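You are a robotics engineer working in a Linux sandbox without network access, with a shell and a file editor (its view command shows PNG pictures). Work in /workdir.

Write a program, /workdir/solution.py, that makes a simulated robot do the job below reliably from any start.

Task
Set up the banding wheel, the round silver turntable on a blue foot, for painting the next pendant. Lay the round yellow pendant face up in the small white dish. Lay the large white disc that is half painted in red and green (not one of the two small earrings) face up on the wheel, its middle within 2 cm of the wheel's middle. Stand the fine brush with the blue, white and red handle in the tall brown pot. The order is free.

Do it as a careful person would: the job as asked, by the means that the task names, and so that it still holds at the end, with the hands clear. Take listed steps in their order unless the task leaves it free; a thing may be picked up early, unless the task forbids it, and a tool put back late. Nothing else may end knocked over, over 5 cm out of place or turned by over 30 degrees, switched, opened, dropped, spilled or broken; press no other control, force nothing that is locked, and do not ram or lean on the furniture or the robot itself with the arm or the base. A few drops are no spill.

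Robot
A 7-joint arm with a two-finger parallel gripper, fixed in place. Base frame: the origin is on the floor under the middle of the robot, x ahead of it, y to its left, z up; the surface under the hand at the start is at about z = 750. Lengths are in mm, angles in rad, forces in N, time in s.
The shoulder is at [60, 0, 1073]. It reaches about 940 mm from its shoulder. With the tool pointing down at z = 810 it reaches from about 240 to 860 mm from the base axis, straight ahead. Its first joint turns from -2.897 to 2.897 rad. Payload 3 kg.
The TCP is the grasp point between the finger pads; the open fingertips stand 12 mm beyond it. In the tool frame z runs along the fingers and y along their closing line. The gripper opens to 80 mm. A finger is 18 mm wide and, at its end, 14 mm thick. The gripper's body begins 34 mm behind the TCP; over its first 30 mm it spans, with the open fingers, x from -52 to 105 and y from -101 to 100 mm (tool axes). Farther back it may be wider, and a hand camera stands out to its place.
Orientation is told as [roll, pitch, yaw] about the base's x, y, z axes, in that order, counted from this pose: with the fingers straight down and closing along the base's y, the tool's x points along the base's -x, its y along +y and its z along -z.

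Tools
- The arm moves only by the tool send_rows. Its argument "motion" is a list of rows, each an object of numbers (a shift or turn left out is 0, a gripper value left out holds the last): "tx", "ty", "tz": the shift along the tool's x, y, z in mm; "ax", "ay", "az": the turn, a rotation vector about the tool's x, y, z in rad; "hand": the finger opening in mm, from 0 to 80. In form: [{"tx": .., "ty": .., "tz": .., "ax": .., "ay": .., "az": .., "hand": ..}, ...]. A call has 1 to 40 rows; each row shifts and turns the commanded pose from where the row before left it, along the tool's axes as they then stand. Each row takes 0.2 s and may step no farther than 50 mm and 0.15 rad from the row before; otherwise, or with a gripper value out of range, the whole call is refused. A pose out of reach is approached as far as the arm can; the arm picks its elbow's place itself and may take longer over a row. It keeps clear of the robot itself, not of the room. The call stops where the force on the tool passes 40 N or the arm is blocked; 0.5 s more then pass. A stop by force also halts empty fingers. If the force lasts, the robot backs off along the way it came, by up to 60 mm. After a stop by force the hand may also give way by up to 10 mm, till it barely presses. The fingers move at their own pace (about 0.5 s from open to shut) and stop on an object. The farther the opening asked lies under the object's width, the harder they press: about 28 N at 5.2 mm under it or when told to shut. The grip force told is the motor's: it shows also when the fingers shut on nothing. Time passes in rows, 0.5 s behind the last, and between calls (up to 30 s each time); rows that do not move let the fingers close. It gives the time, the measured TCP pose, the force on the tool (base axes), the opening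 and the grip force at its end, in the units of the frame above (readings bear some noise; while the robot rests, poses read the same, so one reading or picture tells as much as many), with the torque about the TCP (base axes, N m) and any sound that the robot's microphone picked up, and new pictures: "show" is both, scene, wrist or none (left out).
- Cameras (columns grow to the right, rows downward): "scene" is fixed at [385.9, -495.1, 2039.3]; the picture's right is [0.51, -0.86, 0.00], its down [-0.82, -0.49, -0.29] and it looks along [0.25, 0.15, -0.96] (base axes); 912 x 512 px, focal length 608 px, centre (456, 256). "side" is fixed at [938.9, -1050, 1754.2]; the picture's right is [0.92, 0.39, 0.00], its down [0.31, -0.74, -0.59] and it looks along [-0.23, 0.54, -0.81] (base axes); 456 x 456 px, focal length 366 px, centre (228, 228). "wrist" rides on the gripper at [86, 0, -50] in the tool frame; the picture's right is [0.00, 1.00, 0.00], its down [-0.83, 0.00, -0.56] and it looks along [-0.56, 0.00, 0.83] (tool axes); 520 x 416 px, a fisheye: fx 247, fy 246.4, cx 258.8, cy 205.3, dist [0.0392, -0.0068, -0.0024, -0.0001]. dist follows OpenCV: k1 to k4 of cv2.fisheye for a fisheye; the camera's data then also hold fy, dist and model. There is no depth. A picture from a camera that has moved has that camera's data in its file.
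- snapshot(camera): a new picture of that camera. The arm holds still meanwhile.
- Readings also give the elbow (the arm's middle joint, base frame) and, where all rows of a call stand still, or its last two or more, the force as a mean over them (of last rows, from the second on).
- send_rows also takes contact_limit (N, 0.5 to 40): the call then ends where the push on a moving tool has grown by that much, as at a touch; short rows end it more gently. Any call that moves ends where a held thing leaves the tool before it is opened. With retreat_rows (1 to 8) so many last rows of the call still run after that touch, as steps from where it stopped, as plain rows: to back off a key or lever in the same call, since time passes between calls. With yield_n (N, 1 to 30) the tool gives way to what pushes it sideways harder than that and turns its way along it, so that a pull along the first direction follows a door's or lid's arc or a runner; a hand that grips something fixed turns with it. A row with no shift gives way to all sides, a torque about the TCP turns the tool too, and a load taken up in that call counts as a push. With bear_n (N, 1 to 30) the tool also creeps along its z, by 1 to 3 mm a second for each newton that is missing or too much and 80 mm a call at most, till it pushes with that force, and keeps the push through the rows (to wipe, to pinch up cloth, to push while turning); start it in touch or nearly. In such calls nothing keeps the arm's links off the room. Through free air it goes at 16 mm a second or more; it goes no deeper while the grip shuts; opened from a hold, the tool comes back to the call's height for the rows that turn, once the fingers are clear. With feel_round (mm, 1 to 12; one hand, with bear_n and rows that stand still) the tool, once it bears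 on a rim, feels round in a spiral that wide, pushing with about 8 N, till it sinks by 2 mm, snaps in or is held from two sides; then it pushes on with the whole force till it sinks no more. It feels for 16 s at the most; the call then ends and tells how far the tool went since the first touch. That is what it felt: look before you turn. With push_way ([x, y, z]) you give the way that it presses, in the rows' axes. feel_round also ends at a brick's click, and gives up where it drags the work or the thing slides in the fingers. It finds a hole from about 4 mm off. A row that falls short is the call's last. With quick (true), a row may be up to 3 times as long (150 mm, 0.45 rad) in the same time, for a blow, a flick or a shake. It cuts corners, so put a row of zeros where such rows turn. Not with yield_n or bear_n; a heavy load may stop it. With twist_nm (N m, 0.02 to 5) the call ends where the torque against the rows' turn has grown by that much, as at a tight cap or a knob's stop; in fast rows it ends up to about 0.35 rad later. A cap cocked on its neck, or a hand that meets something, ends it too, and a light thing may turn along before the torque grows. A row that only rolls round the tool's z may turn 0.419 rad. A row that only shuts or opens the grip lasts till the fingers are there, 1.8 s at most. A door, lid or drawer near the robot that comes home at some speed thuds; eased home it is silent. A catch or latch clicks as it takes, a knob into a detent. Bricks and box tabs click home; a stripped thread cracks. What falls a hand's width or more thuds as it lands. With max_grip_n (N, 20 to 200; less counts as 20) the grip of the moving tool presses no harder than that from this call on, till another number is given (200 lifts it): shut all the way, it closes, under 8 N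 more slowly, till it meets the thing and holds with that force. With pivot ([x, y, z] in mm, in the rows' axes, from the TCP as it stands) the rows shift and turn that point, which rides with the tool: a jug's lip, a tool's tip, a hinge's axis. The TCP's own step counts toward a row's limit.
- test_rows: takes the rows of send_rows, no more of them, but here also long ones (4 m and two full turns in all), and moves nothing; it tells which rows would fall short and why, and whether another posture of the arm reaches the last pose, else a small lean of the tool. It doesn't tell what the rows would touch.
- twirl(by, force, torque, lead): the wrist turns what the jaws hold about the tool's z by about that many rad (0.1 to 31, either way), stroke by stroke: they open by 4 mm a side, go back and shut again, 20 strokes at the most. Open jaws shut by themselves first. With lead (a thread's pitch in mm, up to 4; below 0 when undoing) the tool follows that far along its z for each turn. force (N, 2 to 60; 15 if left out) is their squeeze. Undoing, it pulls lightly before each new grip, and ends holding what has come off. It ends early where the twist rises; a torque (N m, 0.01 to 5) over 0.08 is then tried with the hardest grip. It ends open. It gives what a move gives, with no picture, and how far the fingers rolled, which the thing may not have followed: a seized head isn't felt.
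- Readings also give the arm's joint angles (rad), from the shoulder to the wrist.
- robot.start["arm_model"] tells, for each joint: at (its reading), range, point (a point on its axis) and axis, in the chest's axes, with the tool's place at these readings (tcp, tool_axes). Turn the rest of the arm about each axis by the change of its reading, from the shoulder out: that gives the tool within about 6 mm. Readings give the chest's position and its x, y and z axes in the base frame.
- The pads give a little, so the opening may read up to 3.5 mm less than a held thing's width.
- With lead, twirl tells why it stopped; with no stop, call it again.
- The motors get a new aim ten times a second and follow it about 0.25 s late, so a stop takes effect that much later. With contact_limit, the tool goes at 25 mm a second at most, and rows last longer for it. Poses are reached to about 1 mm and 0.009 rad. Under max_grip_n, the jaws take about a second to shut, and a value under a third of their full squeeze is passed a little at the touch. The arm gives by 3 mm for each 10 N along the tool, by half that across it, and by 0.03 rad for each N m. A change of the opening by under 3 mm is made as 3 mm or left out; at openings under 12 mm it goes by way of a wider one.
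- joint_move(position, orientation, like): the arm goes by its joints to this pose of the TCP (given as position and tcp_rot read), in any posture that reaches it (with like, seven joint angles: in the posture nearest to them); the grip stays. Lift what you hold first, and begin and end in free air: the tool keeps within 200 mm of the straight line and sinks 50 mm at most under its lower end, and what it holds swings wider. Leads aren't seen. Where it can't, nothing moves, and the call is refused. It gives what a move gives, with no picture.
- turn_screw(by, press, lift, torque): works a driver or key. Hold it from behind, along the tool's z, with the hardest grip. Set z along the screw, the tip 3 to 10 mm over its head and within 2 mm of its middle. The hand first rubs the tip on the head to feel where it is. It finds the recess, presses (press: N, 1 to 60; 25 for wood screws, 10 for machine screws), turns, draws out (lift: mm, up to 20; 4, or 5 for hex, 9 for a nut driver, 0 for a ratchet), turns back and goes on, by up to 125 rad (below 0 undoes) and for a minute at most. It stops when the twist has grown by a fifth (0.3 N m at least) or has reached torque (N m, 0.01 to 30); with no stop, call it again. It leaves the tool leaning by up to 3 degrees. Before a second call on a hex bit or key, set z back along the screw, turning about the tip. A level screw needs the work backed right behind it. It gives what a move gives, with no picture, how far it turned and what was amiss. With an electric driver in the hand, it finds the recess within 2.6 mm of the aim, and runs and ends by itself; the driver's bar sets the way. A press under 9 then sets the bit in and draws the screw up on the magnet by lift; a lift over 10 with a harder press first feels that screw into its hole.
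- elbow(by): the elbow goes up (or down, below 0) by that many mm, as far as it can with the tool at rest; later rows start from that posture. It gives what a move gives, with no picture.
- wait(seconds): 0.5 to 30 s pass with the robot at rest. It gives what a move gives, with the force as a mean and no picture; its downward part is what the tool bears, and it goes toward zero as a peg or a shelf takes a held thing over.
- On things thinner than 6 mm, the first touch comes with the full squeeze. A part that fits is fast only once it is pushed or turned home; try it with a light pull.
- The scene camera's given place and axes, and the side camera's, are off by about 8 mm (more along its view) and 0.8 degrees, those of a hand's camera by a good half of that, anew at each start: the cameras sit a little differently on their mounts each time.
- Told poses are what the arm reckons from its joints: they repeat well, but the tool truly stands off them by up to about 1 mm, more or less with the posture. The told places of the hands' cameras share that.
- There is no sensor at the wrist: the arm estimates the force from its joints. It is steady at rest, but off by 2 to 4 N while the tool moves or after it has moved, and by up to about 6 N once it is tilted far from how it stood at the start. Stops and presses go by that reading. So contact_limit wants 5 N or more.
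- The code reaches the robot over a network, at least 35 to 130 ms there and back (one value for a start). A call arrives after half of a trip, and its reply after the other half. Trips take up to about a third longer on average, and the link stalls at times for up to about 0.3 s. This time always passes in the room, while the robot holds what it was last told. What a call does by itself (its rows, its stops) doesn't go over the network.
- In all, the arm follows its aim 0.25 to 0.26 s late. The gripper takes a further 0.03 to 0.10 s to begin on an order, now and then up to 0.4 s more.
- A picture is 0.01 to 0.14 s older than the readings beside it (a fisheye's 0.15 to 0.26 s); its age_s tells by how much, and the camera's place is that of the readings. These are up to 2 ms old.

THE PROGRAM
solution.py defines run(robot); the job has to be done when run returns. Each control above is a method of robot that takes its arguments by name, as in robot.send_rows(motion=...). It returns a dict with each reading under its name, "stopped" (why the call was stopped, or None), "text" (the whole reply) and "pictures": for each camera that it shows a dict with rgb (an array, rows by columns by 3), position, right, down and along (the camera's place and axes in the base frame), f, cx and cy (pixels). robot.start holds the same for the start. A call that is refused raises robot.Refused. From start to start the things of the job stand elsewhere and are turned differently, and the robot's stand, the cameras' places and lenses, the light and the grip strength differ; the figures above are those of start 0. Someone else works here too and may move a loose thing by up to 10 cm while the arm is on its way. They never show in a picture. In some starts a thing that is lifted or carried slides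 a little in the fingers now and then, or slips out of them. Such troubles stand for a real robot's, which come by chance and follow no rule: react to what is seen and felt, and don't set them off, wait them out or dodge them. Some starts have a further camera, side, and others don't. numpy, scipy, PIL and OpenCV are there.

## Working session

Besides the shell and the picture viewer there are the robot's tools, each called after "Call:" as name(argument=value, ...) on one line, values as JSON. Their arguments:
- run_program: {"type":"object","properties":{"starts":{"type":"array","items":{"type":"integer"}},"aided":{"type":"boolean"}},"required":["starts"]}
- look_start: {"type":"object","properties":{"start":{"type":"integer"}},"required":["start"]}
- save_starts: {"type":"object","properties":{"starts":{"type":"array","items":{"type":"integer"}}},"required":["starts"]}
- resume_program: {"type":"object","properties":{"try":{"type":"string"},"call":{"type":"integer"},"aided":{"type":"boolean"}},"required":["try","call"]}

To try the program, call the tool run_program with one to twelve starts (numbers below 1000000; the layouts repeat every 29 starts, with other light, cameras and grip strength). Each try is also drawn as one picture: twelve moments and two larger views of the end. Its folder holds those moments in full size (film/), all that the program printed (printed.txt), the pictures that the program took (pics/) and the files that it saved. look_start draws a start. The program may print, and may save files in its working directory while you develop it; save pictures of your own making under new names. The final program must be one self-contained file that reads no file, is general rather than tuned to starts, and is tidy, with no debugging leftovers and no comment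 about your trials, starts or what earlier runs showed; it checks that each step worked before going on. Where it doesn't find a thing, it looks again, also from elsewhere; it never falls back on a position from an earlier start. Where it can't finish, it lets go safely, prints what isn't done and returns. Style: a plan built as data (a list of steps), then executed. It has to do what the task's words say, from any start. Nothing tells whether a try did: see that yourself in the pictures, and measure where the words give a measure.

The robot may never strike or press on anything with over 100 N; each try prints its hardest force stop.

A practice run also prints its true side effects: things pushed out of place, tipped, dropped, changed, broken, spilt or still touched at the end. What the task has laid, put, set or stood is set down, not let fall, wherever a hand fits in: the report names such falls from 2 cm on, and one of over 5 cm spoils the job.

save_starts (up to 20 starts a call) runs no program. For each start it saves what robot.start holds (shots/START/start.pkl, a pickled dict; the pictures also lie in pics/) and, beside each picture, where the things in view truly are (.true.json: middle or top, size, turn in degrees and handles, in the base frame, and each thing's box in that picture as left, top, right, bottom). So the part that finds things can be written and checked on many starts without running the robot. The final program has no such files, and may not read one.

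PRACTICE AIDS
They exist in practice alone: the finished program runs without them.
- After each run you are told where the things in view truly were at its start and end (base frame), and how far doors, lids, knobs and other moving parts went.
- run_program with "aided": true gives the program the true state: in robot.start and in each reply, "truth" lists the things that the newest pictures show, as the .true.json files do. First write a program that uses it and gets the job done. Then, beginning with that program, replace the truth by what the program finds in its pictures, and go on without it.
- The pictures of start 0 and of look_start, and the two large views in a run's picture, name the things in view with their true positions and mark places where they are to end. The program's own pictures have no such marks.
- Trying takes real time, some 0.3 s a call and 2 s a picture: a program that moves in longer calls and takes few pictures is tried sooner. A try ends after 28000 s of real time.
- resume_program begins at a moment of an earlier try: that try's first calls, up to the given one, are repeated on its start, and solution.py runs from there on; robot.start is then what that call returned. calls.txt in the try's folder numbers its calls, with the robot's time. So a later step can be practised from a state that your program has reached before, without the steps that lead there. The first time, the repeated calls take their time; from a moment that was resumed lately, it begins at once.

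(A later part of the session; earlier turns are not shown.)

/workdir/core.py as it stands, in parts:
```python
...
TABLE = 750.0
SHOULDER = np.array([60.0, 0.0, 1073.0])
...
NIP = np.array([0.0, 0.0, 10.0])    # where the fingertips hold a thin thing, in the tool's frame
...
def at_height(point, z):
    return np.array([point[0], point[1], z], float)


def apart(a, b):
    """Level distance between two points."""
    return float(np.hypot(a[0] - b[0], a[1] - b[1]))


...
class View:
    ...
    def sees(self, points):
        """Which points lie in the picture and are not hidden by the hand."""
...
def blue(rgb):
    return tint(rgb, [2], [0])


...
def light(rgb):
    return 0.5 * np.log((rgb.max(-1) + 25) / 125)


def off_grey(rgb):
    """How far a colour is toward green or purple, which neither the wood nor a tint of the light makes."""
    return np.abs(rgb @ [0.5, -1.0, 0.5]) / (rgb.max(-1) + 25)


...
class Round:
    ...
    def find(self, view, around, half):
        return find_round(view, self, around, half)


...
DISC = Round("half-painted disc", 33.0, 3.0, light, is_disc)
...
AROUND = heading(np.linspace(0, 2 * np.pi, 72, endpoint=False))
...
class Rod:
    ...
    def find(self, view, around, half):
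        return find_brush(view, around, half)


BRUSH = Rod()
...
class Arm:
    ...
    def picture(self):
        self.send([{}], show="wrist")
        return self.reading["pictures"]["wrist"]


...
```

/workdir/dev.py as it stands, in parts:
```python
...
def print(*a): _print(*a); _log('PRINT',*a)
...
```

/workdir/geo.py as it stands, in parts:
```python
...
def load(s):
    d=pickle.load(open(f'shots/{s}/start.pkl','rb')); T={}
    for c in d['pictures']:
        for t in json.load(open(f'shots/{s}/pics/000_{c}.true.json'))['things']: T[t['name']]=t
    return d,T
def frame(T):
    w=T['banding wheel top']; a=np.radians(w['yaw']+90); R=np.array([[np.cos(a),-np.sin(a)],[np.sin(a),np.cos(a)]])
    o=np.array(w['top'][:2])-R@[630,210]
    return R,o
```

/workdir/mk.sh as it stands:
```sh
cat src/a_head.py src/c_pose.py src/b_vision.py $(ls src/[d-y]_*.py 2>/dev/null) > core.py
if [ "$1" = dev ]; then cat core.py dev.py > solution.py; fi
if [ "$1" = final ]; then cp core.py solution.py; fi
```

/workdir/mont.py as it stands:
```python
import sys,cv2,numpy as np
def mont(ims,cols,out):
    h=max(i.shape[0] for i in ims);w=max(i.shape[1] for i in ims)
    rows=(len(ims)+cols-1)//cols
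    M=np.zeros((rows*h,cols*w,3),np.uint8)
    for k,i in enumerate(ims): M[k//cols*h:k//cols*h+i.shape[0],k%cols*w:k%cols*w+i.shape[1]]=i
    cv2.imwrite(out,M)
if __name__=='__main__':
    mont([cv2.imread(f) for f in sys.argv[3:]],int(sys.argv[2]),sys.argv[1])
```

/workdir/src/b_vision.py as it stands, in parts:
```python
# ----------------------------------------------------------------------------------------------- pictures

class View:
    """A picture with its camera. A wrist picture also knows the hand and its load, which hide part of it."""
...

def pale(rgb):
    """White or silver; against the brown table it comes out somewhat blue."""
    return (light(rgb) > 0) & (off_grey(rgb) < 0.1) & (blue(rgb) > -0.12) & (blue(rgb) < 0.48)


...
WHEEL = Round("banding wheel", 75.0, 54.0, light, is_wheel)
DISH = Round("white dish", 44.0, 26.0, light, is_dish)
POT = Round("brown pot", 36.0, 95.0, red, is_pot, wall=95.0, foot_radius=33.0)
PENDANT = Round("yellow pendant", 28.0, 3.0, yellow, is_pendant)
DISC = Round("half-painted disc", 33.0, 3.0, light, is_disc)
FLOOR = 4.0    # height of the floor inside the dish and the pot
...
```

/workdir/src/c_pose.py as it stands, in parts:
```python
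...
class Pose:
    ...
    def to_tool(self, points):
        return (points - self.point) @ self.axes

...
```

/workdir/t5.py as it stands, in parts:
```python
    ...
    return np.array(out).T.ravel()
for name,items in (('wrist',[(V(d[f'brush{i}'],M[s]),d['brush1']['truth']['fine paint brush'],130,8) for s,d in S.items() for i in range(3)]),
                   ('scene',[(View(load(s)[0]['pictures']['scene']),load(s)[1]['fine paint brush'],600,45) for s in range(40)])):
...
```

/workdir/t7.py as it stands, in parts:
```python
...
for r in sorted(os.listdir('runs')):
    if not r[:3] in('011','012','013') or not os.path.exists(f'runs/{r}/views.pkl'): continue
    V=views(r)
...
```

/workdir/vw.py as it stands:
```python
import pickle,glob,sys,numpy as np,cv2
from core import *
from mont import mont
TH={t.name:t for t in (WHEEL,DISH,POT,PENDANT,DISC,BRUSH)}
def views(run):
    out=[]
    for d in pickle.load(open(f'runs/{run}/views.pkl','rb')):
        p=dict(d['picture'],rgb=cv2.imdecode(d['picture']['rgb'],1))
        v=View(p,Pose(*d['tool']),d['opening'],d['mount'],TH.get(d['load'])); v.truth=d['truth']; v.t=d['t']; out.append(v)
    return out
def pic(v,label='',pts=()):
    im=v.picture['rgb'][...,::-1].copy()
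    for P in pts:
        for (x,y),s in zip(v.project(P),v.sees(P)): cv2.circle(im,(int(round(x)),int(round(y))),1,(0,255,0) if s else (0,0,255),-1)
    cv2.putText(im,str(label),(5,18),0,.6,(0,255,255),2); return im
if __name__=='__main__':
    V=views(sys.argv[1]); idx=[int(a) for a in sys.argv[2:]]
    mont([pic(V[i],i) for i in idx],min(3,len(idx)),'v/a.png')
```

View /workdir/v/a.png

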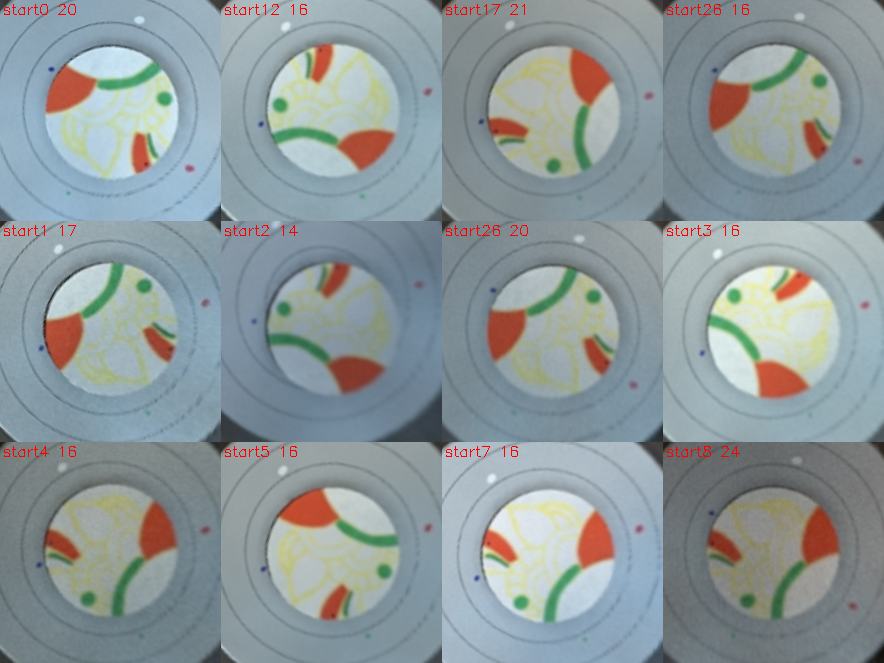

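```bash
cd /workdir && cat ds.py t1.py | head -80; nproc
```

```text
import pickle,glob,numpy as np,cv2
from geo import *
def sets(pat='runs/008_start*'):
    return {int(d.split('start')[1]):{x['tag']:x for x in pickle.load(open(d+'/data.pkl','rb'))} for d in sorted(glob.glob(pat),key=lambda d:int(d.split('start')[1]))}
def ortho(cam,c,z,half,res=1):
    g=np.arange(-half,half,res); X,Y=np.meshgrid(c[0]-g,c[1]-g,indexing='ij')
    uv=project(cam,np.dstack([X,Y,np.full(X.shape,z)])).astype('f4')
    return cv2.remap(cam['rgb'][...,::-1],uv[...,0],uv[...,1],1)
from ds import sets
from core import *
import core,time
S=sets()
def V(d,m=np.zeros(6)):
    P=Pose.from_axes(*d['pose']); assert np.allclose(P.axes,d['pose'][1],atol=1e-6)
    return View(d['cam'],P,d['width'],m)
def tr(d,n,z): t=d['truth'][n]; return at_height(t.get('centre',t.get('top')),z)
if __name__=='__main__':
  for s,d in S.items():
    w=tr(d['wheel0'],'banding wheel top',804)
    vs=[V(d[f'wheel{i}']) for i in range(3)]
    f=[find_round(v,WHEEL,w,60) for v in vs]
    if not all(f): print(s,'no wheel',f); continue
    m,c,rms=fit_mount(vs,[x[0].edge for x in f],w)
    out=f'{s} m {np.round(m[:3],1)} {np.round(m[3:]*1000)} rms {rms:.2f} w {np.round(c-w,1)[:2]}'
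    for tag,th,n,z in (('wheel1',PENDANT,'yellow pendant',807),('dish',DISH,'mixing dish',776),('pot',POT,'brush pot',845),('disc',DISC,'half-painted pendant',753),('disc_low',DISC,'half-painted pendant',753)):
        v=V(d[tag],m);t=tr(d[tag],n,z); g=find_round(v,th,t+[20,-30,0],130)
        out+=f' | {len(g)} '+(f'{np.round(g[0].centre-t,1)[:2]} {np.mean(np.linalg.norm(v.on_level(g[0].edge,z)-g[0].centre,axis=1))-th.radius:.1f} q{g[0].quality:.2f}' if g else '')
    print(out)
2
```

```bash
cd /workdir && cat > t8.py <<'E'
from vw import *
import os,dataclasses
def allviews(pre=('011','013')):
    for r in sorted(os.listdir('runs')):
        if r[:3] in pre and os.path.exists(f'runs/{r}/views.pkl'):
            for i,v in enumerate(views(r)): yield r,i,v
if __name__=='__main__':
  D=[]
  for r,i,v in allviews():
    t=v.truth.get('half-painted pendant')
    if not t or v.load is DISC or t['tilt']>3: continue
    c=at_height(t['centre'],t['foot_top_z'][1])
    if apart(v.origin,c)<170 and v.sees(c+33*AROUND).mean()>.8 and abs(v.tool.tilt)<.3: D.append((r,i,v,c))
  print(len(D))
  for name,f in (('light',light),('a',lambda x:light(x)-.5*blue(x)+off_grey(x)),('b',lambda x:light(x)-.3*blue(x)+.5*off_grey(x)),('c',lambda x:light(x)-.5*np.clip(blue(x),0,1)+off_grey(x)),('d',lambda x:light(x)-.7*np.clip(blue(x),0,1)+1.5*off_grey(x))):
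    th=dataclasses.replace(DISC,stands_out=f)
    for lev in (753,807):
        R=[]
        for r,i,v,c in D:
            if abs(c[2]-lev)>2: continue
            s=th.find(v,c+[20,20,0],130)
            R.append((s[0].quality,apart(s[0].centre,c),len(s)) if s else (0,np.nan,0))
        R=np.array(R); print(name,lev,len(R),'miss',(R[:,2]==0).sum(),'multi',(R[:,2]>1).sum(),'q',np.round(np.percentile(R[R[:,2]>0,0],[0,10,50]),2),'err',np.round(np.nanpercentile(R[:,1],[50,90,100]),1))
E
python3 t8.py
```

```text
103
light 753 71 miss 0 multi 0 q [0.83 0.96 0.99] err [1.  1.8 2.6]
light 807 32 miss 8 multi 0 q [0.61 0.66 0.78] err [1.  1.6 2.8]
a 753 71 miss 0 multi 0 q [0.9  0.98 0.99] err [1.  1.8 2.6]
a 807 32 miss 0 multi 0 q [0.75 0.77 0.96] err [0.9 1.5 2.9]
b 753 71 miss 0 multi 1 q [0.9  0.98 0.99] err [1.  1.8 2.6]
b 807 32 miss 0 multi 0 q [0.75 0.75 0.96] err [0.9 1.5 2.9]
c 753 71 miss 0 multi 0 q [0.89 0.98 0.99] err [1.  1.8 2.6]
c 807 32 miss 0 multi 0 q [0.76 0.79 0.97] err [0.9 1.5 2.7]
d 753 71 miss 0 multi 0 q [0.91 0.98 0.99] err [0.9 1.8 2.6]
d 807 32 miss 0 multi 0 q [0.76 0.81 0.93] err [0.8 1.4 2.6]
```

```bash
cd /workdir && python3 - <<'E'
import re
s=open('src/b_vision.py').read()
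s=s.replace('''def pale(rgb):''','''def painted(rgb):
    """White or coloured paint, as against the dark table and the bluish silver of the wheel."""
    return light(rgb) - 0.7 * np.maximum(blue(rgb), 0) + 1.5 * off_grey(rgb)


def pale(rgb):''')
s=s.replace('33.0, 3.0, light, is_disc','33.0, 3.0, painted, is_disc')
open('src/b_vision.py','w').write(s)
E
sh mk.sh; cat > t9.py <<'E'
from vw import *
from geo import load,frame
import dataclasses
N={WHEEL:'banding wheel top',DISH:'mixing dish',POT:'brush pot',PENDANT:'yellow pendant',DISC:'half-painted pendant',BRUSH:'fine paint brush'}
old=dataclasses.replace(DISC,stands_out=light); N[old]=N[DISC]
st={}
for s in range(40):
    d,T=load(s); R,o=frame(T)
    for cam in ('scene','side'):
        v=View(d['pictures'][cam])
        for th,n in N.items():
            t=T[n]; c=np.array(t.get('centre') or t.get('top'))
            f=th.find(v,at_height(SHOULDER+[450,0,0],TABLE+th.height+(54 if th is PENDANT else 0)),750)
            f=[x for x in f if apart(x.centre,SHOULDER)<1000][:2]
            hit=[apart(x.centre,c)<60 for x in f]
            k=(cam,th.name+('old' if th is old else '')); a=st.setdefault(k,[0,0,0,[]])
            a[0]+=bool(hit) and hit[0]; a[1]+=any(hit); a[2]+=sum(not h for h in hit)
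            a[3]+=[(s,*np.round(R.T@(x.centre[:2]-o)).astype(int).tolist(),round(float(x.quality),2),round(apart(x.centre,SHOULDER))) for x,h in zip(f,hit) if not h]
for k,a in st.items(): print(k,a[:3],a[3][:8])
E
time python3 t9.py
```

```text
('scene', 'banding wheel') [40, 40, 3] [(9, 972, 275, 0.6, 939), (16, -256, 82, 0.58, 278), (32, 35, -49, 0.32, 43)]
('scene', 'white dish') [40, 40, 1] [(16, -17, -169, 0.63, 171)]
('scene', 'brown pot') [40, 40, 0] []
('scene', 'yellow pendant') [40, 40, 0] []
('scene', 'half-painted disc') [40, 40, 0] []
('scene', 'fine brush') [34, 34, 0] []
('scene', 'half-painted discold') [40, 40, 0] []
('side', 'banding wheel') [40, 40, 8] [(0, 973, 207, 0.68, 936), (8, 975, 292, 0.46, 961), (9, 987, 186, 0.76, 936), (22, 986, 195, 0.78, 946), (23, 987, 292, 0.65, 972), (28, 955, 202, 0.54, 930), (30, -59, -23, 0.33, 30), (37, 971, 213, 0.74, 935)]
('side', 'white dish') [37, 37, 1] [(24, 52, 313, 0.34, 324)]
('side', 'brown pot') [37, 37, 0] []
('side', 'yellow pendant') [35, 35, 0] []
('side', 'half-painted disc') [40, 40, 0] []
('side', 'fine brush') [27, 28, 1] [(8, 525, 280, 0.12, 543)]
('side', 'half-painted discold') [40, 40, 0] []
real	1m54.096s
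user	1m53.370s
sys	0m3.089s
```

```bash
cd /workdir && cat runs/013_start7/printed.txt; awk '/CHOOSE the brush/{f=1} f' runs/013_start7/log.txt | cut -c1-150 | head -190
```

```text
Again (stand the fine brush in the pot): the fine brush left the fingers
Again (stand the fine brush in the pot): the brush could not be stood in the pot
Again (stand the fine brush in the pot): the brush could not be stood in the pot
Again (stand the fine brush in the pot): the fine brush left the fingers
Again (stand the fine brush in the pot): the fine brush left the fingers
CHOOSE the brush cost 14.8 rank 0 [798. 181. 762.] [-33.   0.] stretch 680 (14.68, -17, 0.0, False)
CHOOSE a free place cost 1.3 rank 0 [795. 157. 762.] [28.  0.] stretch 672 
  t 136.0 18  [798.9 180.9 877.1] [-32.   0.] w 78.3 0.1 F [-0.3, 0.4, -0.1]  
  t 137.3 1  [798.9 180.9 877. ] [-32.   0.] w 17.1 0.1 F [-0.4, 0.3, -0.1]  
  t 141.1 16 guard [799.  180.8 797.3] [-32.   0.] w 17.1 0.0 F [-0.1, -0.1, -0.6]  
LOOK 20
 spot fine brush (array([783.1, 185.9, 752.5]), 0.22)
  t 145.4 13 guard [798.2 180.4 761.7] [-32.  -0.] w 17.1 0.0 F [-0.9, 1.0, 3.7]  
  t 147.0 3  [798.  180.1 761.7] [-33.   0.] w 4.1 39.6 F [-1.1, -1.0, 4.2]  
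  t 151.8 20  [794.6 157.6 874.3] [28.  0.] w 4.1 40.4 F [0.3, -0.7, -0.6]  
  t 158.2 29 guard [795.  158.  761.8] [28.  0.] w 4.1 40.3 F [-1.0, 1.1, 1.2] stopped in row 29: touch  
  t 159.3 1  [795.  158.  761.8] [28.  0.] w 17.1 0.1 F [-0.9, 1.1, 0.7]  
  t 162.1 11  [794.  157.3 877.1] [28.  0.] w 17.1 0.1 F [0.4, -0.6, -1.6]  
  t 163.4 1  [794.  157.2 877.1] [28.  0.] w 80.0 0.2 F [0.4, -0.6, -1.5]  
  t 165.2 6  [762.8 180.6 895.1] [ 0. -0.] w 80.0 0.1 F [0.6, -1.3, -0.9]  
LOOK 21
 spot fine brush (array([781.3, 145.6, 752.5]), 0.12)
 spot fine brush (array([781.2, 145.6, 752.5]), 0.12)
  t 170.0 13  [760.2 141.3 894.4] [-75.   0.] w 80.0 0.1 F [-1.7, 0.2, -0.1]  
LOOK 22
 spot fine brush (array([781.2, 145.3, 752.5]), 0.38)
  t 176.6 24  [761.  141.4 894.9] [80.  0.] w 80.0 0.1 F [-0.7, -0.6, -1.1]  
LOOK 23
 spot fine brush (array([780.7, 146.4, 752.5]), 0.27)
CHOOSE the brush cost 0.3 rank 0 [744. 115. 764.] [ 30. -11.] stretch 584 (0.0, 52, -0.2, False)
  t 180.7 10  [743.7 115.  878.4] [ 30. -12.] w 80.0 0.1 F [0.0, 1.4, -0.4]  
  t 182.0 1  [743.7 115.1 878.3] [ 30. -12.] w 17.1 0.1 F [0.0, 1.4, -0.6]  
  t 185.8 16 guard [743.4 114.4 798.8] [ 30. -11.] w 17.1 0.0 F [-0.6, 0.3, -0.1]  
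LOOK 24
 spot fine brush (array([785.2, 148.9, 752.5]), 0.25)
  t 190.4 13 guard [744.3 115.1 763.2] [ 30. -11.] w 17.1 0.0 F [0.5, -1.2, 1.2] stopped in row 13: touch  
  t 191.6 3  [744.2 115.3 763.2] [ 30. -11.] w 3.2 40.4 F [0.7, -1.8, 0.6]  
  t 197.1 24  [ 699.9  308.5 1020.6] [0. 0.] w 3.2 40.4 F [-1.1, -0.7, 0.3]  
 spot white dish (array([628.2, 414. , 776. ]), 0.99)
 spot brown pot (array([730.5, 323.1, 845. ]), 0.76)
LOOK 25
 spot brown pot (array([730.5, 323.1, 845. ]), 0.76)
 brush_droop 0.2
CHOOSE the pot cost 1.9 rank 0 [729. 328. 903.] [-95.  70.] stretch 672 
  t 204.0 40  [ 570.1  253.9 1024.1] [-69.  51.] w 0.0 30.6 F [-2.0, -0.6, 1.4] stopped in row 25: the held thing left the tool; the command 
PRINT Again (stand the fine brush in the pot): the fine brush left the fingers
  t 205.2 1  [ 570.2  253.7 1023.8] [-69.  51.] w 79.5 0.0 F [-1.9, -0.8, 1.3]  
  t 208.6 14  [550.6 244.2 894.9] [ 0. -0.] w 79.5 0.1 F [0.5, -0.1, -0.6]  
LOOK 26
 spot fine brush (array([489.4, 316.2, 752.5]), 0.38)
  t 211.5 5  [472.4 304.1 894.5] [0. 0.] w 79.5 0.0 F [-0.2, -0.2, 1.7]  
LOOK 27
 spot fine brush (array([490.4, 314.9, 752.5]), 0.32)
 spot fine brush (array([490.4, 315.1, 752.5]), 0.33)
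  t 216.1 13  [472.9 303.5 895.3] [-75.  -0.] w 79.5 0.1 F [1.4, -1.1, -1.4]  
LOOK 28
 spot fine brush (array([490.5, 314.2, 752.5]), 0.39)
  t 222.6 24  [473.3 302.7 895.5] [80. -0.] w 79.5 0.1 F [0.6, -0.8, -0.5]  
LOOK 29
 spot fine brush (array([489.6, 315.3, 752.5]), 0.35)
CHOOSE the brush cost 0.3 rank 0 [452. 344. 764.] [-78. -11.] stretch 440 (0.0, 52, -0.2, False)
  t 229.5 23  [450.9 343.3 878.5] [-78. -12.] w 79.5 0.0 F [0.6, -0.6, -2.3]  
  t 230.8 1  [451.1 343.  878.4] [-78. -12.] w 16.5 0.2 F [0.9, -0.5, -2.1]  
  t 234.6 16 guard [452.4 345.6 798.6] [-78. -12.] w 16.5 0.1 F [-0.2, 0.3, 0.1]  
LOOK 30
 spot fine brush (array([494.6, 310.7, 752.5]), 0.27)
  t 239.1 13 guard [451.3 343.5 763.4] [-78. -12.] w 16.8 0.3 F [-0.2, 0.2, 0.8] stopped in row 13: touch  
  t 240.3 3  [451.7 343.9 763.9] [-78. -12.] w 3.2 40.3 F [0.4, 0.5, 0.6]  
  t 246.3 27  [ 698.   305.8 1020.9] [-1. -1.] w 3.2 39.9 F [-1.2, 0.2, 0.1]  
 spot white dish (array([627.3, 413.1, 776. ]), 0.99)
 spot brown pot (array([728.4, 322.2, 845. ]), 0.77)
LOOK 31
 spot brown pot (array([728.4, 322.2, 845. ]), 0.77)
 brush_droop 0.2
CHOOSE the pot cost 1.9 rank 0 [726. 327. 903.] [-95.  70.] stretch 670 
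  t 256.5 40  [ 719.7  331.3 1023.2] [-96.  70.] w 3.2 39.3 F [0.9, -1.3, 1.9]  
  t 257.4 1  [ 724.6  333.7 1024.4] [-96.  70.] w 3.2 40.0 F [1.0, -2.6, 1.6]  
 spot white dish (array([627.4, 414.5, 776. ]), 0.52)
LOOK 32
 brush_droop 0.336
CHOOSE the pot cost 0.2 rank 0 [726. 328. 904.] [-95.  62.] stretch 665 
  t 260.3 5  [ 723.3  334.5 1024.7] [-96.  62.] w 3.2 39.8 F [0.5, -1.9, 1.3]  
 spot white dish (array([627.4, 414.6, 776. ]), 0.8)
LOOK 33
 brush_droop 0.2
CHOOSE the pot cost 1.9 rank 0 [726. 327. 903.] [-95.  70.] stretch 670 
  t 263.2 5  [ 723.9  334.6 1023.7] [-95.  70.] w 3.2 40.2 F [1.2, -1.5, 1.2]  
 spot white dish (array([627.3, 414.5, 776. ]), 0.51)
LOOK 34
 brush_droop 0.353
CHOOSE the pot cost 0.2 rank 0 [726. 328. 904.] [-95.  61.] stretch 664 
  t 266.1 5  [ 723.7  333.7 1025.1] [-95.  61.] w 3.2 39.9 F [1.7, -1.6, 0.4]  
 spot white dish (array([627.3, 414.4, 776. ]), 0.87)
LOOK 35
 brush_droop 0.2
CHOOSE the pot cost 1.9 rank 0 [726. 327. 903.] [-95.  70.] stretch 670 
  t 269.3 5  [ 723.7  334.4 1023.9] [-95.  70.] w 3.2 40.1 F [2.2, -0.6, 1.3]  
 spot white dish (array([627.3, 414.5, 776. ]), 0.51)
LOOK 36
 brush_droop 0.336
CHOOSE the pot cost 0.2 rank 0 [726. 328. 904.] [-95.  62.] stretch 665 
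  t 272.2 5  [ 723.8  334.7 1025. ] [-96.  62.] w 3.2 39.6 F [1.7, -2.1, 0.7]  
 spot white dish (array([627.4, 414.7, 776. ]), 0.79)
LOOK 37
 brush_droop 0.2
PRINT Again (stand the fine brush in the pot): the brush could not be stood in the pot
  t 277.4 17  [ 450.9  342.2 1022.2] [-78. -12.] w 3.2 40.0 F [0.2, -0.3, -0.5]  
  t 286.0 40 guard [450.8 343.2 825.1] [-78. -12.] w 3.2 40.2 F [-0.8, 0.7, -0.2]  
  t 290.2 19 guard [451.3 343.9 763.9] [-78. -12.] w 3.2 39.3 F [-0.2, -0.1, -0.5] stopped in row 18: touch  
  t 291.3 1  [451.3 343.9 763.9] [-78. -12.] w 17.1 0.1 F [-0.2, 0.0, -0.5]  
  t 294.1 11  [451.5 343.7 878.3] [-78. -12.] w 17.1 0.2 F [0.3, -0.5, -1.4]  
  t 295.4 1  [451.5 343.6 878.2] [-78. -11.] w 80.0 0.0 F [-0.5, 0.0, -1.8]  
  t 298.6 13  [477.9 299.1 895.7] [-0.  0.] w 80.0 0.1 F [-0.4, 0.5, -1.5]  
LOOK 38
 spot fine brush (array([492.4, 313.3, 752.5]), 0.33)
 spot fine brush (array([492.3, 313.3, 752.5]), 0.33)
  t 303.3 13  [475.1 301.1 895.2] [-75.   0.] w 80.0 0.0 F [0.3, -0.8, -0.8]  
LOOK 39
 spot fine brush (array([492.7, 312.3, 752.5]), 0.41)
  t 309.8 24  [475.3 300.9 895.1] [80.  0.] w 80.0 0.0 F [-0.9, 0.0, 0.6]  
LOOK 40
 spot fine brush (array([491.8, 313.5, 752.5]), 0.35)
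CHOOSE the brush cost 0.3 rank 0 [454. 342. 764.] [-78. -11.] stretch 441 (0.0, 52, -0.2, False)
  t 316.7 23  [453.6 342.3 878.3] [-78. -11.] w 80.0 0.0 F [1.1, -1.8, -1.5]  
  t 317.9 1  [453.5 342.3 878.2] [-78. -11.] w 17.1 0.1 F [1.1, -2.0, -1.4]  
  t 321.8 16 guard [454.6 341.6 798.1] [-78. -11.] w 17.1 0.1 F [0.3, -0.2, -0.4]  
LOOK 41
 spot fine brush (array([496. , 309.2, 752.5]), 0.27)
  t 326.4 13 guard [454.2 342.2 763.5] [-78. -12.] w 17.1 0.0 F [1.3, 0.0, -0.3] stopped in row 13: touch  
  t 327.8 3  [454.2 342.2 763.5] [-79. -12.] w 3.5 39.9 F [0.8, 0.1, 0.3]  
  t 333.8 27  [ 696.7  308.8 1022.2] [0. 0.] w 3.5 39.9 F [-0.2, -0.3, -1.4]  
 spot white dish (array([628. , 413.7, 776. ]), 0.99)
 spot brown pot (array([730.1, 323. , 845. ]), 0.79)
LOOK 42
 spot brown pot (array([730.1, 323. , 845. ]), 0.79)
 brush_droop 1.135
CHOOSE the pot cost 0.1 rank 0 [726. 334. 909.] [-95.  16.] stretch 655 
  t 340.1 20  [ 723.3  340.6 1029.9] [-96.  17.] w 3.5 39.8 F [-0.3, 0.2, -0.5]  
 spot white dish (array([628.6, 415.7, 776. ]), 0.98)
 spot brown pot (array([731. , 325.2, 845. ]), 0.84)
LOOK 43
 brush_droop 0.268
CHOOSE the pot cost 0.4 rank 0 [728. 328. 903.] [-95.  66.] stretch 669 
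  t 344.2 11  [ 725.8  334.9 1024.8] [-95.  66.] w 3.5 39.7 F [1.3, -2.1, 0.8]  
 spot white dish (array([627.4, 414.3, 776. ]), 0.64)
LOOK 44
 brush_droop 1.152
CHOOSE the pot cost 0.1 rank 0 [726. 334. 909.] [-95.  15.] stretch 655 
  t 348.6 12  [ 723.8  340.8 1029.9] [-96.  16.] w 3.5 39.6 F [1.2, -1.1, -0.5]  
 spot white dish (array([628.3, 415.6, 776. ]), 0.98)
 spot brown pot (array([730.6, 325. , 845. ]), 0.88)
LOOK 45
 brush_droop 0.251
CHOOSE the pot cost 0.6 rank 0 [728. 328. 903.] [-95.  67.] stretch 670 
  t 352.9 12  [ 725.7  335.  1025.4] [-95.  67.] w 3.5 40.0 F [1.0, -2.1, 1.8]  
 spot white dish (array([627.2, 414.6, 776. ]), 0.61)
LOOK 46
 brush_droop 1.152
CHOOSE the pot cost 0.1 rank 0 [726. 334. 909.] [-95.  15.] stretch 655 
  t 357.3 12  [ 723.1  341.1 1030.3] [-96.  15.] w 3.5 40.1 F [0.3, -1.0, -0.9]  
 spot white dish (array([628.6, 415.6, 776. ]), 0.99)
 spot brown pot (array([730.9, 325.1, 845. ]), 0.88)
LOOK 47
 brush_droop 0.999
CHOOSE the pot cost 0.1 rank 0 [726. 333. 908.] [-95.  24.] stretch 654 
  t 360.2 5  [ 724.1  339.6 1029.3] [-96.  24.] w 3.5 39.7 F [-0.4, -0.1, 0.4]  
 spot white dish (array([628.4, 415.2, 776. ]), 0.98)
 spot brown pot (array([731.1, 324.3, 845. ]), 0.86)
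LOOK 48
 brush_droop 1.169
PRINT Again (stand the fine brush in the pot): the brush could not be stood in the pot
  t 364.8 14  [ 453.3  342.6 1022.2] [-79. -11.] w 3.5 39.6 F [0.5, -0.2, -0.7]  
  t 371.7 40 guard [453.6 342.7 875.4] [-79. -11.] w 3.5 40.0 F [0.5, 1.0, -0.5] stopped in row 31: touch  
  t 372.8 29 guard [453.5 342.6 874.3] [-79. -11.] w 3.5 39.9 F [0.5, -0.6, 0.0] stopped in row 2: touch a 
  t 373.9 1  [453.5 342.7 874.1] [-79. -11.] w 16.5 0.1 F [0.5, -0.5, -0.1]  
  t 376.5 10  [453.4 342.6 879.2] [-79. -11.] w 16.5 0.0 F [0.6, -0.1, -1.4]  
  t 377.8 1  [453.4 342.6 879.2] [-79. -11.] w 80.0 0.1 F [0.7, -0.2, -1.3]  
  t 381.0 13  [479.1 297.2 895.1] [ 0. -0.] w 80.0 0.1 F [-0.9, -0.8, -0.8]  
LOOK 49
 spot fine brush (array([459.5, 338.3, 752.5]), 0.34)
 spot fine brush (array([459.4, 338.1, 752.5]), 0.34)
  t 385.3 12  [444.3 324.8 895.1] [-74.  -0.] w 80.0 0.0 F [-1.1, 0.2, -0.2]  
LOOK 50
 spot fine brush (array([460.1, 337.3, 752.5]), 0.44)
  t 391.8 24  [443.8 325.1 895.1] [80. -0.] w 80.0 0.0 F [0.2, 0.1, -1.6]  
LOOK 51
 spot fine brush (array([459. , 337.9, 752.5]), 0.34)
CHOOSE the brush cost 0.3 rank 0 [422. 368. 764.] [-84. -11.] stretch 438 (0.0, 52, -0.2, False)
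  t 398.8 24  [421.5 367.4 878.1] [-84. -11.] w 80.0 0.1 F [0.4, -0.2, -2.4]  
  t 400.1 1  [421.5 367.3 878.1] [-84. -11.] w 17.1 0.1 F [0.4, -0.4, -2.4]  
  t 403.9 16 guard [421.  367.7 800.1] [-84. -11.] w 17.1 0.0 F [0.1, 0.3, 1.3]  
LOOK 52
 spot fine brush (array([463.2, 333.6, 752.5]), 0.3)
  t 408.4 14 guard [422.6 367.8 763.5] [-84. -12.] w 17.1 0.1 F [0.6, 1.1, 2.3] stopped in row 14: touch  
  t 409.9 3  [422.5 367.9 763.5] [-84. -12.] w 3.5 40.3 F [0.8, 1.4, 0.2]  
```

```bash
cd /workdir && awk '/LOOK 52/{f=1} f' runs/013_start7/log.txt | cut -c1-170 | head -90; python3 - <<'E'
from vw import *
V=views('013_start7')
for i in (25,31,32,33,36,42,43,44,45,46,47,48,53,54,55,58,59,60):
    v=V[i]; print(i,v.t,v.load and v.load.name,v.truth.get('fine paint brush'),np.round(v.tool.point),np.round(np.degrees(v.tool.angles)))
E
python3 vw.py 013_start7 42 43 44 45 47 53
```

```text
LOOK 52
 spot fine brush (array([463.2, 333.6, 752.5]), 0.3)
  t 408.4 14 guard [422.6 367.8 763.5] [-84. -12.] w 17.1 0.1 F [0.6, 1.1, 2.3] stopped in row 14: touch  
  t 409.9 3  [422.5 367.9 763.5] [-84. -12.] w 3.5 40.3 F [0.8, 1.4, 0.2]  
  t 415.9 27  [ 698.8  308.3 1023. ] [-0. -0.] w 3.5 39.7 F [-0.6, -0.3, -0.2]  
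 spot white dish (array([628.1, 413.9, 776. ]), 0.99)
 spot brown pot (array([730.2, 323.4, 845. ]), 0.86)
LOOK 53
 spot brown pot (array([730.2, 323.4, 845. ]), 0.86)
 brush_droop 0.2
CHOOSE the pot cost 1.9 rank 0 [728. 328. 903.] [-95.  70.] stretch 672 
  t 423.6 40  [ 570.1  254.6 1023.2] [-89.  65.] w 0.0 29.3 F [0.4, -1.9, 1.7] stopped in row 29: the held thing left the tool; the command 
PRINT Again (stand the fine brush in the pot): the fine brush left the fingers
  t 424.8 1  [ 570.1  254.7 1023.6] [-89.  65.] w 80.0 0.0 F [0.8, -1.5, 2.7]  
  t 429.1 18  [549.8 244.8 897.2] [-0.  0.] w 80.0 0.2 F [-0.5, -0.6, -0.9]  
LOOK 54
 spot fine brush (array([507.3, 325.3, 752.5]), 0.3)
  t 431.9 5  [490.3 312.5 895.2] [0. 0.] w 80.0 0.1 F [0.7, -1.0, -0.5]  
LOOK 55
 spot fine brush (array([508. , 324.4, 752.5]), 0.31)
 spot fine brush (array([508.3, 323.9, 752.5]), 0.31)
  t 436.4 13  [491.1 312.  895. ] [-75.  -0.] w 80.0 0.0 F [0.1, -1.1, 1.0]  
LOOK 56
 spot fine brush (array([508.3, 322.4, 752.5]), 0.4)
  t 442.9 24  [491.5 312.1 894.9] [80. -0.] w 80.0 0.0 F [1.0, 0.6, -1.1]  
LOOK 57
 spot fine brush (array([506.9, 324.1, 752.5]), 0.34)
CHOOSE the brush cost 0.3 rank 0 [476. 360. 764.] [-90. -11.] stretch 475 (0.0, 52, -0.2, False)
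  t 450.2 25  [475.8 359.6 879.1] [-90. -12.] w 80.0 0.1 F [-0.6, 1.0, -1.1]  
  t 451.5 1  [475.7 359.6 879.1] [-90. -12.] w 16.5 0.1 F [-0.5, 0.8, -1.2]  
  t 455.5 17 guard [476.7 359.2 798.9] [-89. -12.] w 16.5 0.1 F [1.3, 0.4, -0.1]  
LOOK 58
 spot fine brush (array([513. , 316.9, 752.5]), 0.29)
  t 460.0 13 guard [475.6 360.5 763.7] [-90. -11.] w 16.5 0.0 F [0.3, -0.1, -0.7] stopped in row 13: touch  
  t 461.4 3  [476.2 359.8 763.3] [-90. -11.] w 3.5 40.1 F [0.6, 0.3, -0.4]  
  t 468.1 29  [ 698.8  308.7 1021.3] [-0.  0.] w 3.5 39.7 F [-1.6, 0.1, -0.5]  
 spot white dish (array([628.3, 413.8, 776. ]), 0.99)
 spot brown pot (array([730.5, 323.1, 845. ]), 0.86)
LOOK 59
 spot brown pot (array([730.5, 323.1, 845. ]), 0.86)
 brush_droop 0.2
CHOOSE the pot cost 1.9 rank 0 [729. 328. 903.] [-95.  70.] stretch 672 
  t 475.4 40  [ 570.3  254.2 1024.2] [-79.  58.] w 0.0 30.7 F [-0.1, -2.3, 0.0] stopped in row 27: the held thing left the tool; the command 
PRINT Again (stand the fine brush in the pot): the fine brush left the fingers
  t 476.7 1  [ 570.3  254.4 1024.3] [-79.  58.] w 79.5 0.0 F [0.0, -2.1, 0.1]  
  t 480.6 16  [550.6 244.4 895.4] [-0. -0.] w 79.5 0.1 F [0.5, -0.4, 0.5]  
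LOOK 60
 spot fine brush (array([495.4, 327.4, 752.5]), 0.32)
  t 483.4 5  [478.  314.6 894.2] [0. 0.] w 79.5 0.0 F [0.3, -1.2, -0.9]  
LOOK 61
 spot fine brush (array([495.8, 326.1, 752.5]), 0.31)
 spot fine brush (array([495.6, 326.2, 752.5]), 0.31)
  t 487.9 13  [478.9 313.5 894.6] [-75.  -0.] w 79.5 0.1 F [0.2, -0.2, 0.6]  
LOOK 62
 spot fine brush (array([496. , 325.1, 752.5]), 0.4)
  t 494.6 24  [478.8 313.5 894.2] [80. -0.] w 79.5 0.1 F [0.9, 0.0, -0.3]  
LOOK 63
 spot fine brush (array([495.3, 326.4, 752.5]), 0.34)
CHOOSE the brush cost 0.3 rank 0 [461. 360. 764.] [-86. -11.] stretch 462 (0.0, 52, -0.2, False)
  t 501.6 24  [461.6 360.  879.2] [-86. -12.] w 79.5 0.1 F [2.2, 1.4, -1.2]  
  t 502.9 1  [461.2 359.6 878.9] [-86. -12.] w 16.8 0.0 F [0.9, 0.0, 0.1]  
  t 506.7 16 guard [461.4 359.3 799.3] [-86. -12.] w 16.8 0.2 F [1.0, -0.4, -1.1]  
LOOK 64
 spot fine brush (array([499.4, 321.6, 752.5]), 0.28)
  t 510.8 13 guard [460.6 360.1 763.7] [-86. -11.] w 16.8 0.1 F [0.7, -2.7, 0.9] stopped in row 12: touch  
  t 512.3 3  [460.7 360.1 763.8] [-86. -11.] w 3.2 40.6 F [0.4, -2.3, -0.3]  
  t 518.6 28  [ 698.9  307.9 1021.8] [-0. -0.] w 3.2 40.6 F [0.4, 0.4, -0.2]  
 spot white dish (array([628.3, 414.1, 776. ]), 0.99)
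 spot brown pot (array([730.5, 323.3, 845. ]), 0.8)
LOOK 65
 spot brown pot (array([730.5, 323.3, 845. ]), 0.8)
 brush_droop 0.2
CHOOSE the pot cost 1.9 rank 0 [729. 328. 903.] [-95.  70.] stretch 673 
  t 528.6 40  [ 720.7  332.4 1023. ] [-95.  70.] w 3.2 40.0 F [1.5, -3.5, 2.3]  
  t 529.6 1  [ 725.4  335.9 1022.7] [-95.  70.] w 3.2 39.8 F [1.7, -3.3, 2.8]  
 spot white dish (array([627.2, 414.7, 776. ]), 0.53)
LOOK 66
 brush_droop 0.353
CHOOSE the pot cost 0.2 rank 0 [728. 329. 904.] [-95.  61.] stretch 667 
  t 532.5 5  [ 725.9  335.9 1025.8] [-96.  61.] w 3.2 40.3 F [1.0, -2.1, 2.5]  
 spot white dish (array([627.7, 414.5, 776. ]), 0.84)
LOOK 67
 brush_droop 0.2
CHOOSE the pot cost 1.9 rank 0 [729. 328. 903.] [-95.  70.] stretch 673 
  t 535.5 5  [ 726.5  335.2 1023.1] [-95.  70.] w 3.2 39.7 F [1.0, -2.6, 2.9]  
 spot white dish (array([627.3, 414.9, 776. ]), 0.52)
LOOK 68
 brush_droop 0.319
CHOOSE the pot cost 0.2 rank 0 [728. 329. 904.] [-95.  63.] stretch 668 
  t 538.4 5  [ 725.3  335.9 1024.8] [-96.  63.] w 3.2 39.3 F [1.4, -0.5, 0.0]  
25 197.9 fine brush {'name': 'fine paint brush', 'centre': [742.0, 330.0, 1001.0], 'size': [190.0, 5.0, 5.0], 'yaw': -154.0, 'tilt': 11, 'foot_top_z': [980.0, 1022.0]} [ 700.  308. 1021.] [26.  0.  0.]
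31 247.2 fine brush {'name': 'fine paint brush', 'centre': [741.0, 328.0, 1000.0], 'size': [190.0, 5.0, 5.0], 'yaw': -154.0, 'tilt': 11, 'foot_top_z': [979.0, 1021.0]} [ 698.  306. 1021.] [26. -0. -0.]
32 258.2 fine brush {'name': 'fine paint brush', 'centre': [723.0, 338.0, 972.0], 'size': [190.0, 5.0, 5.0], 'yaw': 111.0, 'tilt': 81, 'foot_top_z': [878.0, 1066.0]} [ 725.  334. 1024.] [-69.  70.   0.]
33 261.1 fine brush {'name': 'fine paint brush', 'centre': [724.0, 333.0, 972.0], 'size': [190.0, 5.0, 5.0], 'yaw': 110.0, 'tilt': 74, 'foot_top_z': [880.0, 1064.0]} [ 724.  334. 1025.] [-69.  62.   0.]
36 270.1 fine brush {'name': 'fine paint brush', 'centre': [722.0, 340.0, 972.0], 'size': [190.0, 5.0, 5.0], 'yaw': 112.0, 'tilt': 82, 'foot_top_z': [877.0, 1066.0]} [ 724.  335. 1024.] [-68.  70.  -1.]
42 334.7 fine brush {'name': 'fine paint brush', 'centre': [716.0, 319.0, 970.0], 'size': [190.0, 5.0, 5.0], 'yaw': -154.0, 'tilt': 66, 'foot_top_z': [882.0, 1058.0]} [ 697.  309. 1022.] [26.  0.  0.]
43 340.9 fine brush {'name': 'fine paint brush', 'centre': [725.0, 336.0, 974.0], 'size': [190.0, 5.0, 5.0], 'yaw': 112.0, 'tilt': 83, 'foot_top_z': [879.0, 1068.0]} [ 724.  340. 1030.] [-69.  17.   0.]
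44 345.0 fine brush {'name': 'fine paint brush', 'centre': [711.0, 373.0, 984.0], 'size': [190.0, 5.0, 5.0], 'yaw': -69.0, 'tilt': 132, 'foot_top_z': [912.0, 1056.0]} [ 726.  335. 1025.] [-69.  66.   0.]
45 349.4 fine brush {'name': 'fine paint brush', 'centre': [726.0, 336.0, 974.0], 'size': [190.0, 5.0, 5.0], 'yaw': 111.0, 'tilt': 82, 'foot_top_z': [879.0, 1068.0]} [ 724.  341. 1030.] [-69.  16.   0.]
46 353.7 fine brush {'name': 'fine paint brush', 'centre': [711.0, 374.0, 985.0], 'size': [190.0, 5.0, 5.0], 'yaw': -69.0, 'tilt': 133, 'foot_top_z': [914.0, 1056.0]} [ 726.  335. 1025.] [-68.  67.  -1.]
47 358.1 fine brush {'name': 'fine paint brush', 'centre': [725.0, 336.0, 974.0], 'size': [190.0, 5.0, 5.0], 'yaw': 114.0, 'tilt': 82, 'foot_top_z': [880.0, 1069.0]} [ 723.  341. 1030.] [-69.  15.  -0.]
48 361.1 fine brush {'name': 'fine paint brush', 'centre': [723.0, 343.0, 973.0], 'size': [190.0, 5.0, 5.0], 'yaw': -54.0, 'tilt': 90, 'foot_top_z': [878.0, 1068.0]} [ 724.  340. 1029.] [-69.  24.   0.]
53 416.8 fine brush {'name': 'fine paint brush', 'centre': [739.0, 329.0, 1003.0], 'size': [190.0, 5.0, 5.0], 'yaw': -155.0, 'tilt': 11, 'foot_top_z': [982.0, 1024.0]} [ 699.  308. 1023.] [25. -0.  0.]
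54 429.9 None {'name': 'fine paint brush', 'centre': [508.0, 325.0, 754.0], 'size': [190.0, 5.0, 5.0], 'yaw': 132.0, 'tilt': 1, 'foot_top_z': [749.0, 759.0]} [550. 245. 897.] [26.  0.  0.]
55 432.7 None {'name': 'fine paint brush', 'centre': [508.0, 325.0, 754.0], 'size': [190.0, 5.0, 5.0], 'yaw': 132.0, 'tilt': 1, 'foot_top_z': [749.0, 759.0]} [490. 313. 895.] [36.  0.  0.]
58 456.4 None {'name': 'fine paint brush', 'centre': [508.0, 325.0, 754.0], 'size': [190.0, 5.0, 5.0], 'yaw': 132.0, 'tilt': 1, 'foot_top_z': [749.0, 759.0]} [477. 359. 799.] [-49. -12.   0.]
59 468.9 fine brush {'name': 'fine paint brush', 'centre': [741.0, 330.0, 1003.0], 'size': [190.0, 5.0, 5.0], 'yaw': -155.0, 'tilt': 13, 'foot_top_z': [979.0, 1026.0]} [ 699.  309. 1022.] [25.  0.  0.]
60 481.4 None {'name': 'fine paint brush', 'centre': [495.0, 327.0, 753.0], 'size': [190.0, 5.0, 5.0], 'yaw': 136.0, 'tilt': 0, 'foot_top_z': [750.0, 755.0]} [551. 244. 895.] [26. -0.  0.]
```

View /workdir/v/a.png

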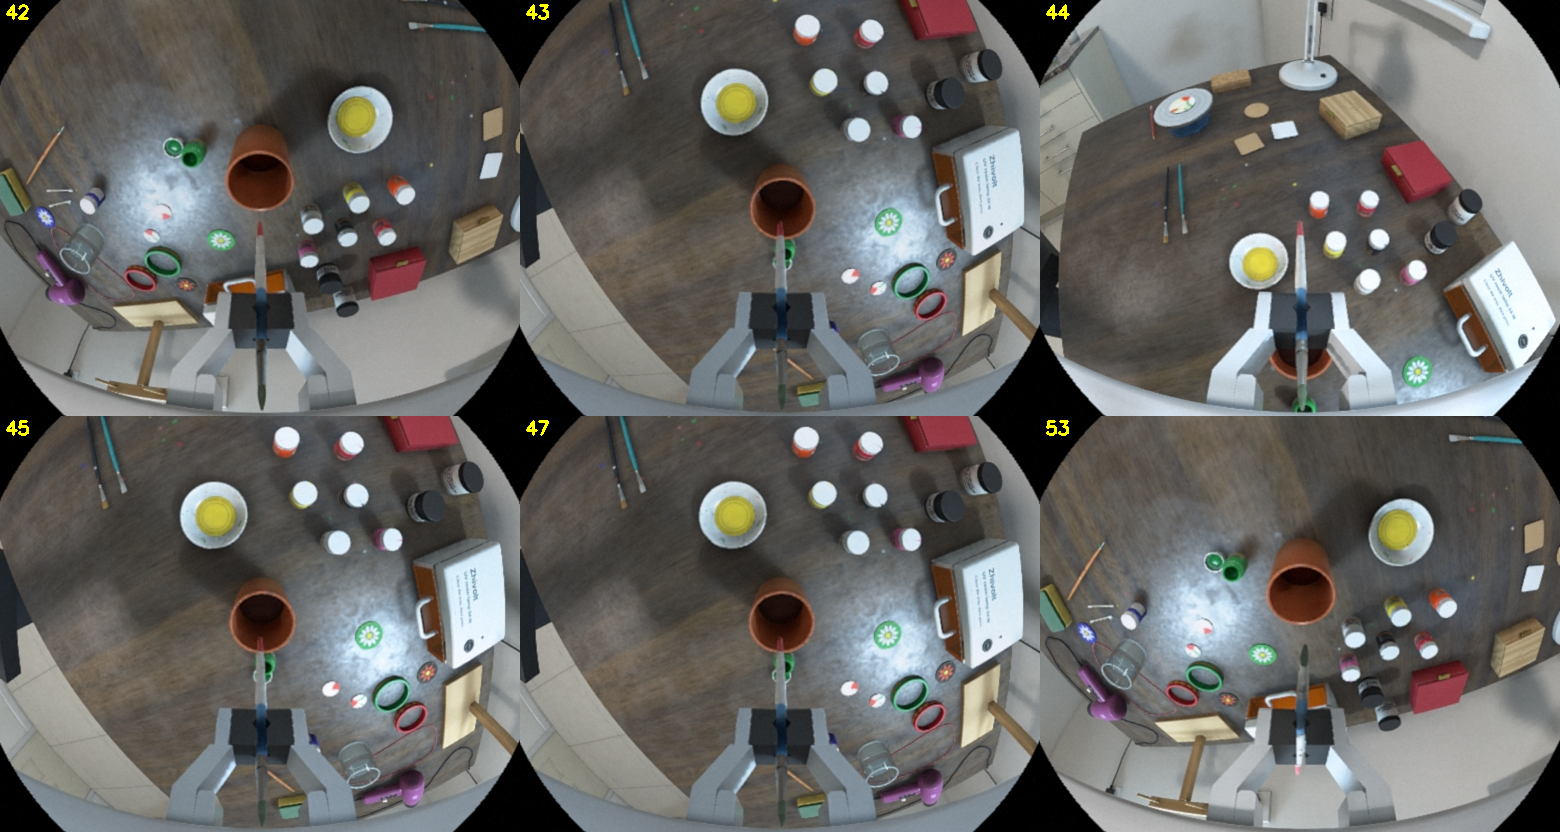

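```bash
cd /workdir && grep -B2 -h "left the tool" runs/01[13]*/log.txt | cut -c1-170; tail -5 runs/013_start7/calls.txt | cut -c1-600
cat > t10.py <<'E'
from t8 import *
def held(v):
    t=v.truth['fine paint brush']; y=np.radians(t['yaw']); e=np.radians(t['tilt'])
    return t
D=[(r,i,v) for r,i,v in allviews() if v.load is BRUSH and 'fine paint brush' in v.truth]
print(len(D))
ims=[];out=[]
for r,i,v in D:
    c=v.tool.to_tool(np.array(v.truth['fine paint brush']['centre'])); d=c-NIP
    dr=np.arctan2(d[2],-d[0]); pl=np.hypot(d[0],d[2])
    out.append((r,i,dr,pl,v.picture,v.tool,v.opening))
    im=cv2.resize(v.picture['rgb'][200:416,246:274,::-1],None,fx=1.5,fy=2,interpolation=cv2.INTER_CUBIC)
    cv2.putText(im,f'{dr:.2f}',(1,12),0,.4,(0,255,255),1); cv2.putText(im,f'{pl:.0f}',(1,26),0,.4,(0,255,255),1); ims.append(im)
pickle.dump(out,open('held.pkl','wb'))
mont(ims,36,'v/a.png')
E
python3 t10.py
```

```text
  t 38.5 3  [331.2 594.9 816.3] [26. -0.] w 54.6 40.6 F [-1.8, 3.1, 0.0]  
CHOOSE the white dish cost 0.0 rank 0 [574. 432. 788.] [34.  0.] stretch 589 
  t 42.9 20  [547.7 449.5 875.2] [34.  0.] w 0.0 31.7 F [-0.6, 1.7, 1.2] stopped in row 18: the held thing left the tool; the command 
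--
  t 41.8 3  [401.2 654.9 816.9] [120.   0.] w 54.4 41.6 F [-0.5, -1.6, -0.4]  
CHOOSE the white dish cost 0.0 rank 0 [606. 470. 788.] [34.  0.] stretch 638 
  t 45.0 27  [464.2 597.9 876.5] [93. -0.] w 0.0 32.4 F [-0.6, -0.8, -0.8] stopped in row 13: the held thing left the tool; the command 
--
LOOK 16
 spot banding wheel (array([401.7, 630.1, 804. ]), 0.67)
  t 116.1 22 guard [401.2 630.6 826. ] [34. -0.] w 0.0 0.1 F [-0.5, 0.3, -0.2] stopped in row 11: the held thing left the tool; the command 
--
  t 88.3 3  [645.2 161.3 762.8] [34.  0.] w 64.7 28.1 F [0.2, 1.0, 1.5]  
CHOOSE the banding wheel cost 0.0 rank 0 [297. 665. 816.] [34.  0.] stretch 620 
  t 95.8 34  [295.8 664.7 877.7] [34.  0.] w 14.7 0.1 F [-1.7, 0.2, 2.1] stopped in row 34: the held thing left the tool; the command 
--
  t 89.0 3  [ 710.9 -313.4  762.9] [51.  0.] w 64.4 38.9 F [0.2, 0.1, 2.2]  
CHOOSE the banding wheel cost 0.0 rank 0 [730. 211. 816.] [34.  0.] stretch 617 
  t 91.7 31  [ 713.1 -256.7  877.4] [50.  0.] w 54.3 0.0 F [-1.1, 1.2, -0.1] stopped in row 11: the held thing left the tool; the command 
--
 brush_droop 0.2
CHOOSE the pot cost 1.9 rank 0 [729. 328. 903.] [-95.  70.] stretch 672 
  t 204.0 40  [ 570.1  253.9 1024.1] [-69.  51.] w 0.0 30.6 F [-2.0, -0.6, 1.4] stopped in row 25: the held thing left the tool; the command 
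--
 brush_droop 0.2
CHOOSE the pot cost 1.9 rank 0 [728. 328. 903.] [-95.  70.] stretch 672 
  t 423.6 40  [ 570.1  254.6 1023.2] [-89.  65.] w 0.0 29.3 F [0.4, -1.9, 1.7] stopped in row 29: the held thing left the tool; the command 
--
 brush_droop 0.2
CHOOSE the pot cost 1.9 rank 0 [729. 328. 903.] [-95.  70.] stretch 672 
  t 475.4 40  [ 570.3  254.2 1024.2] [-79.  58.] w 0.0 30.7 F [-0.1, -2.3, 0.0] stopped in row 27: the held thing left the tool; the command 
--
  t 87.4 3  [ 527.3 -447.4  762.8] [35.  0.] w 64.7 20.5 F [-0.2, -0.4, 1.7]  
CHOOSE the banding wheel cost 0.0 rank 0 [631. 208. 816.] [34.  0.] stretch 522 
  t 90.5 36  [ 541.8 -350.   876.6] [36.  0.] w 3.0 0.1 F [-0.9, -1.5, 0.6] stopped in row 13: the held thing left the tool; the command 
--
  t 192.9 13 guard [ 612.6 -423.6  764.2] [-26. -11.] w 16.6 0.0 F [-3.4, 3.2, 8.7] stopped in row 13: touch  
  t 194.1 3  [ 612.7 -423.6  764.3] [-26. -11.] w 3.5 20.8 F [-0.7, -0.5, 2.6]  
  t 195.3 28  [ 612.4 -423.   831.2] [-26. -12.] w 0.0 16.5 F [-1.0, -1.1, 0.8] stopped in row 4: the held thing left the tool; the commande 
246 567.4 s send_rows
247 568.2 s send_rows
248 572.5 s send_rows
249 573.3 s send_rows
250 576.9 s send_rows
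61
```

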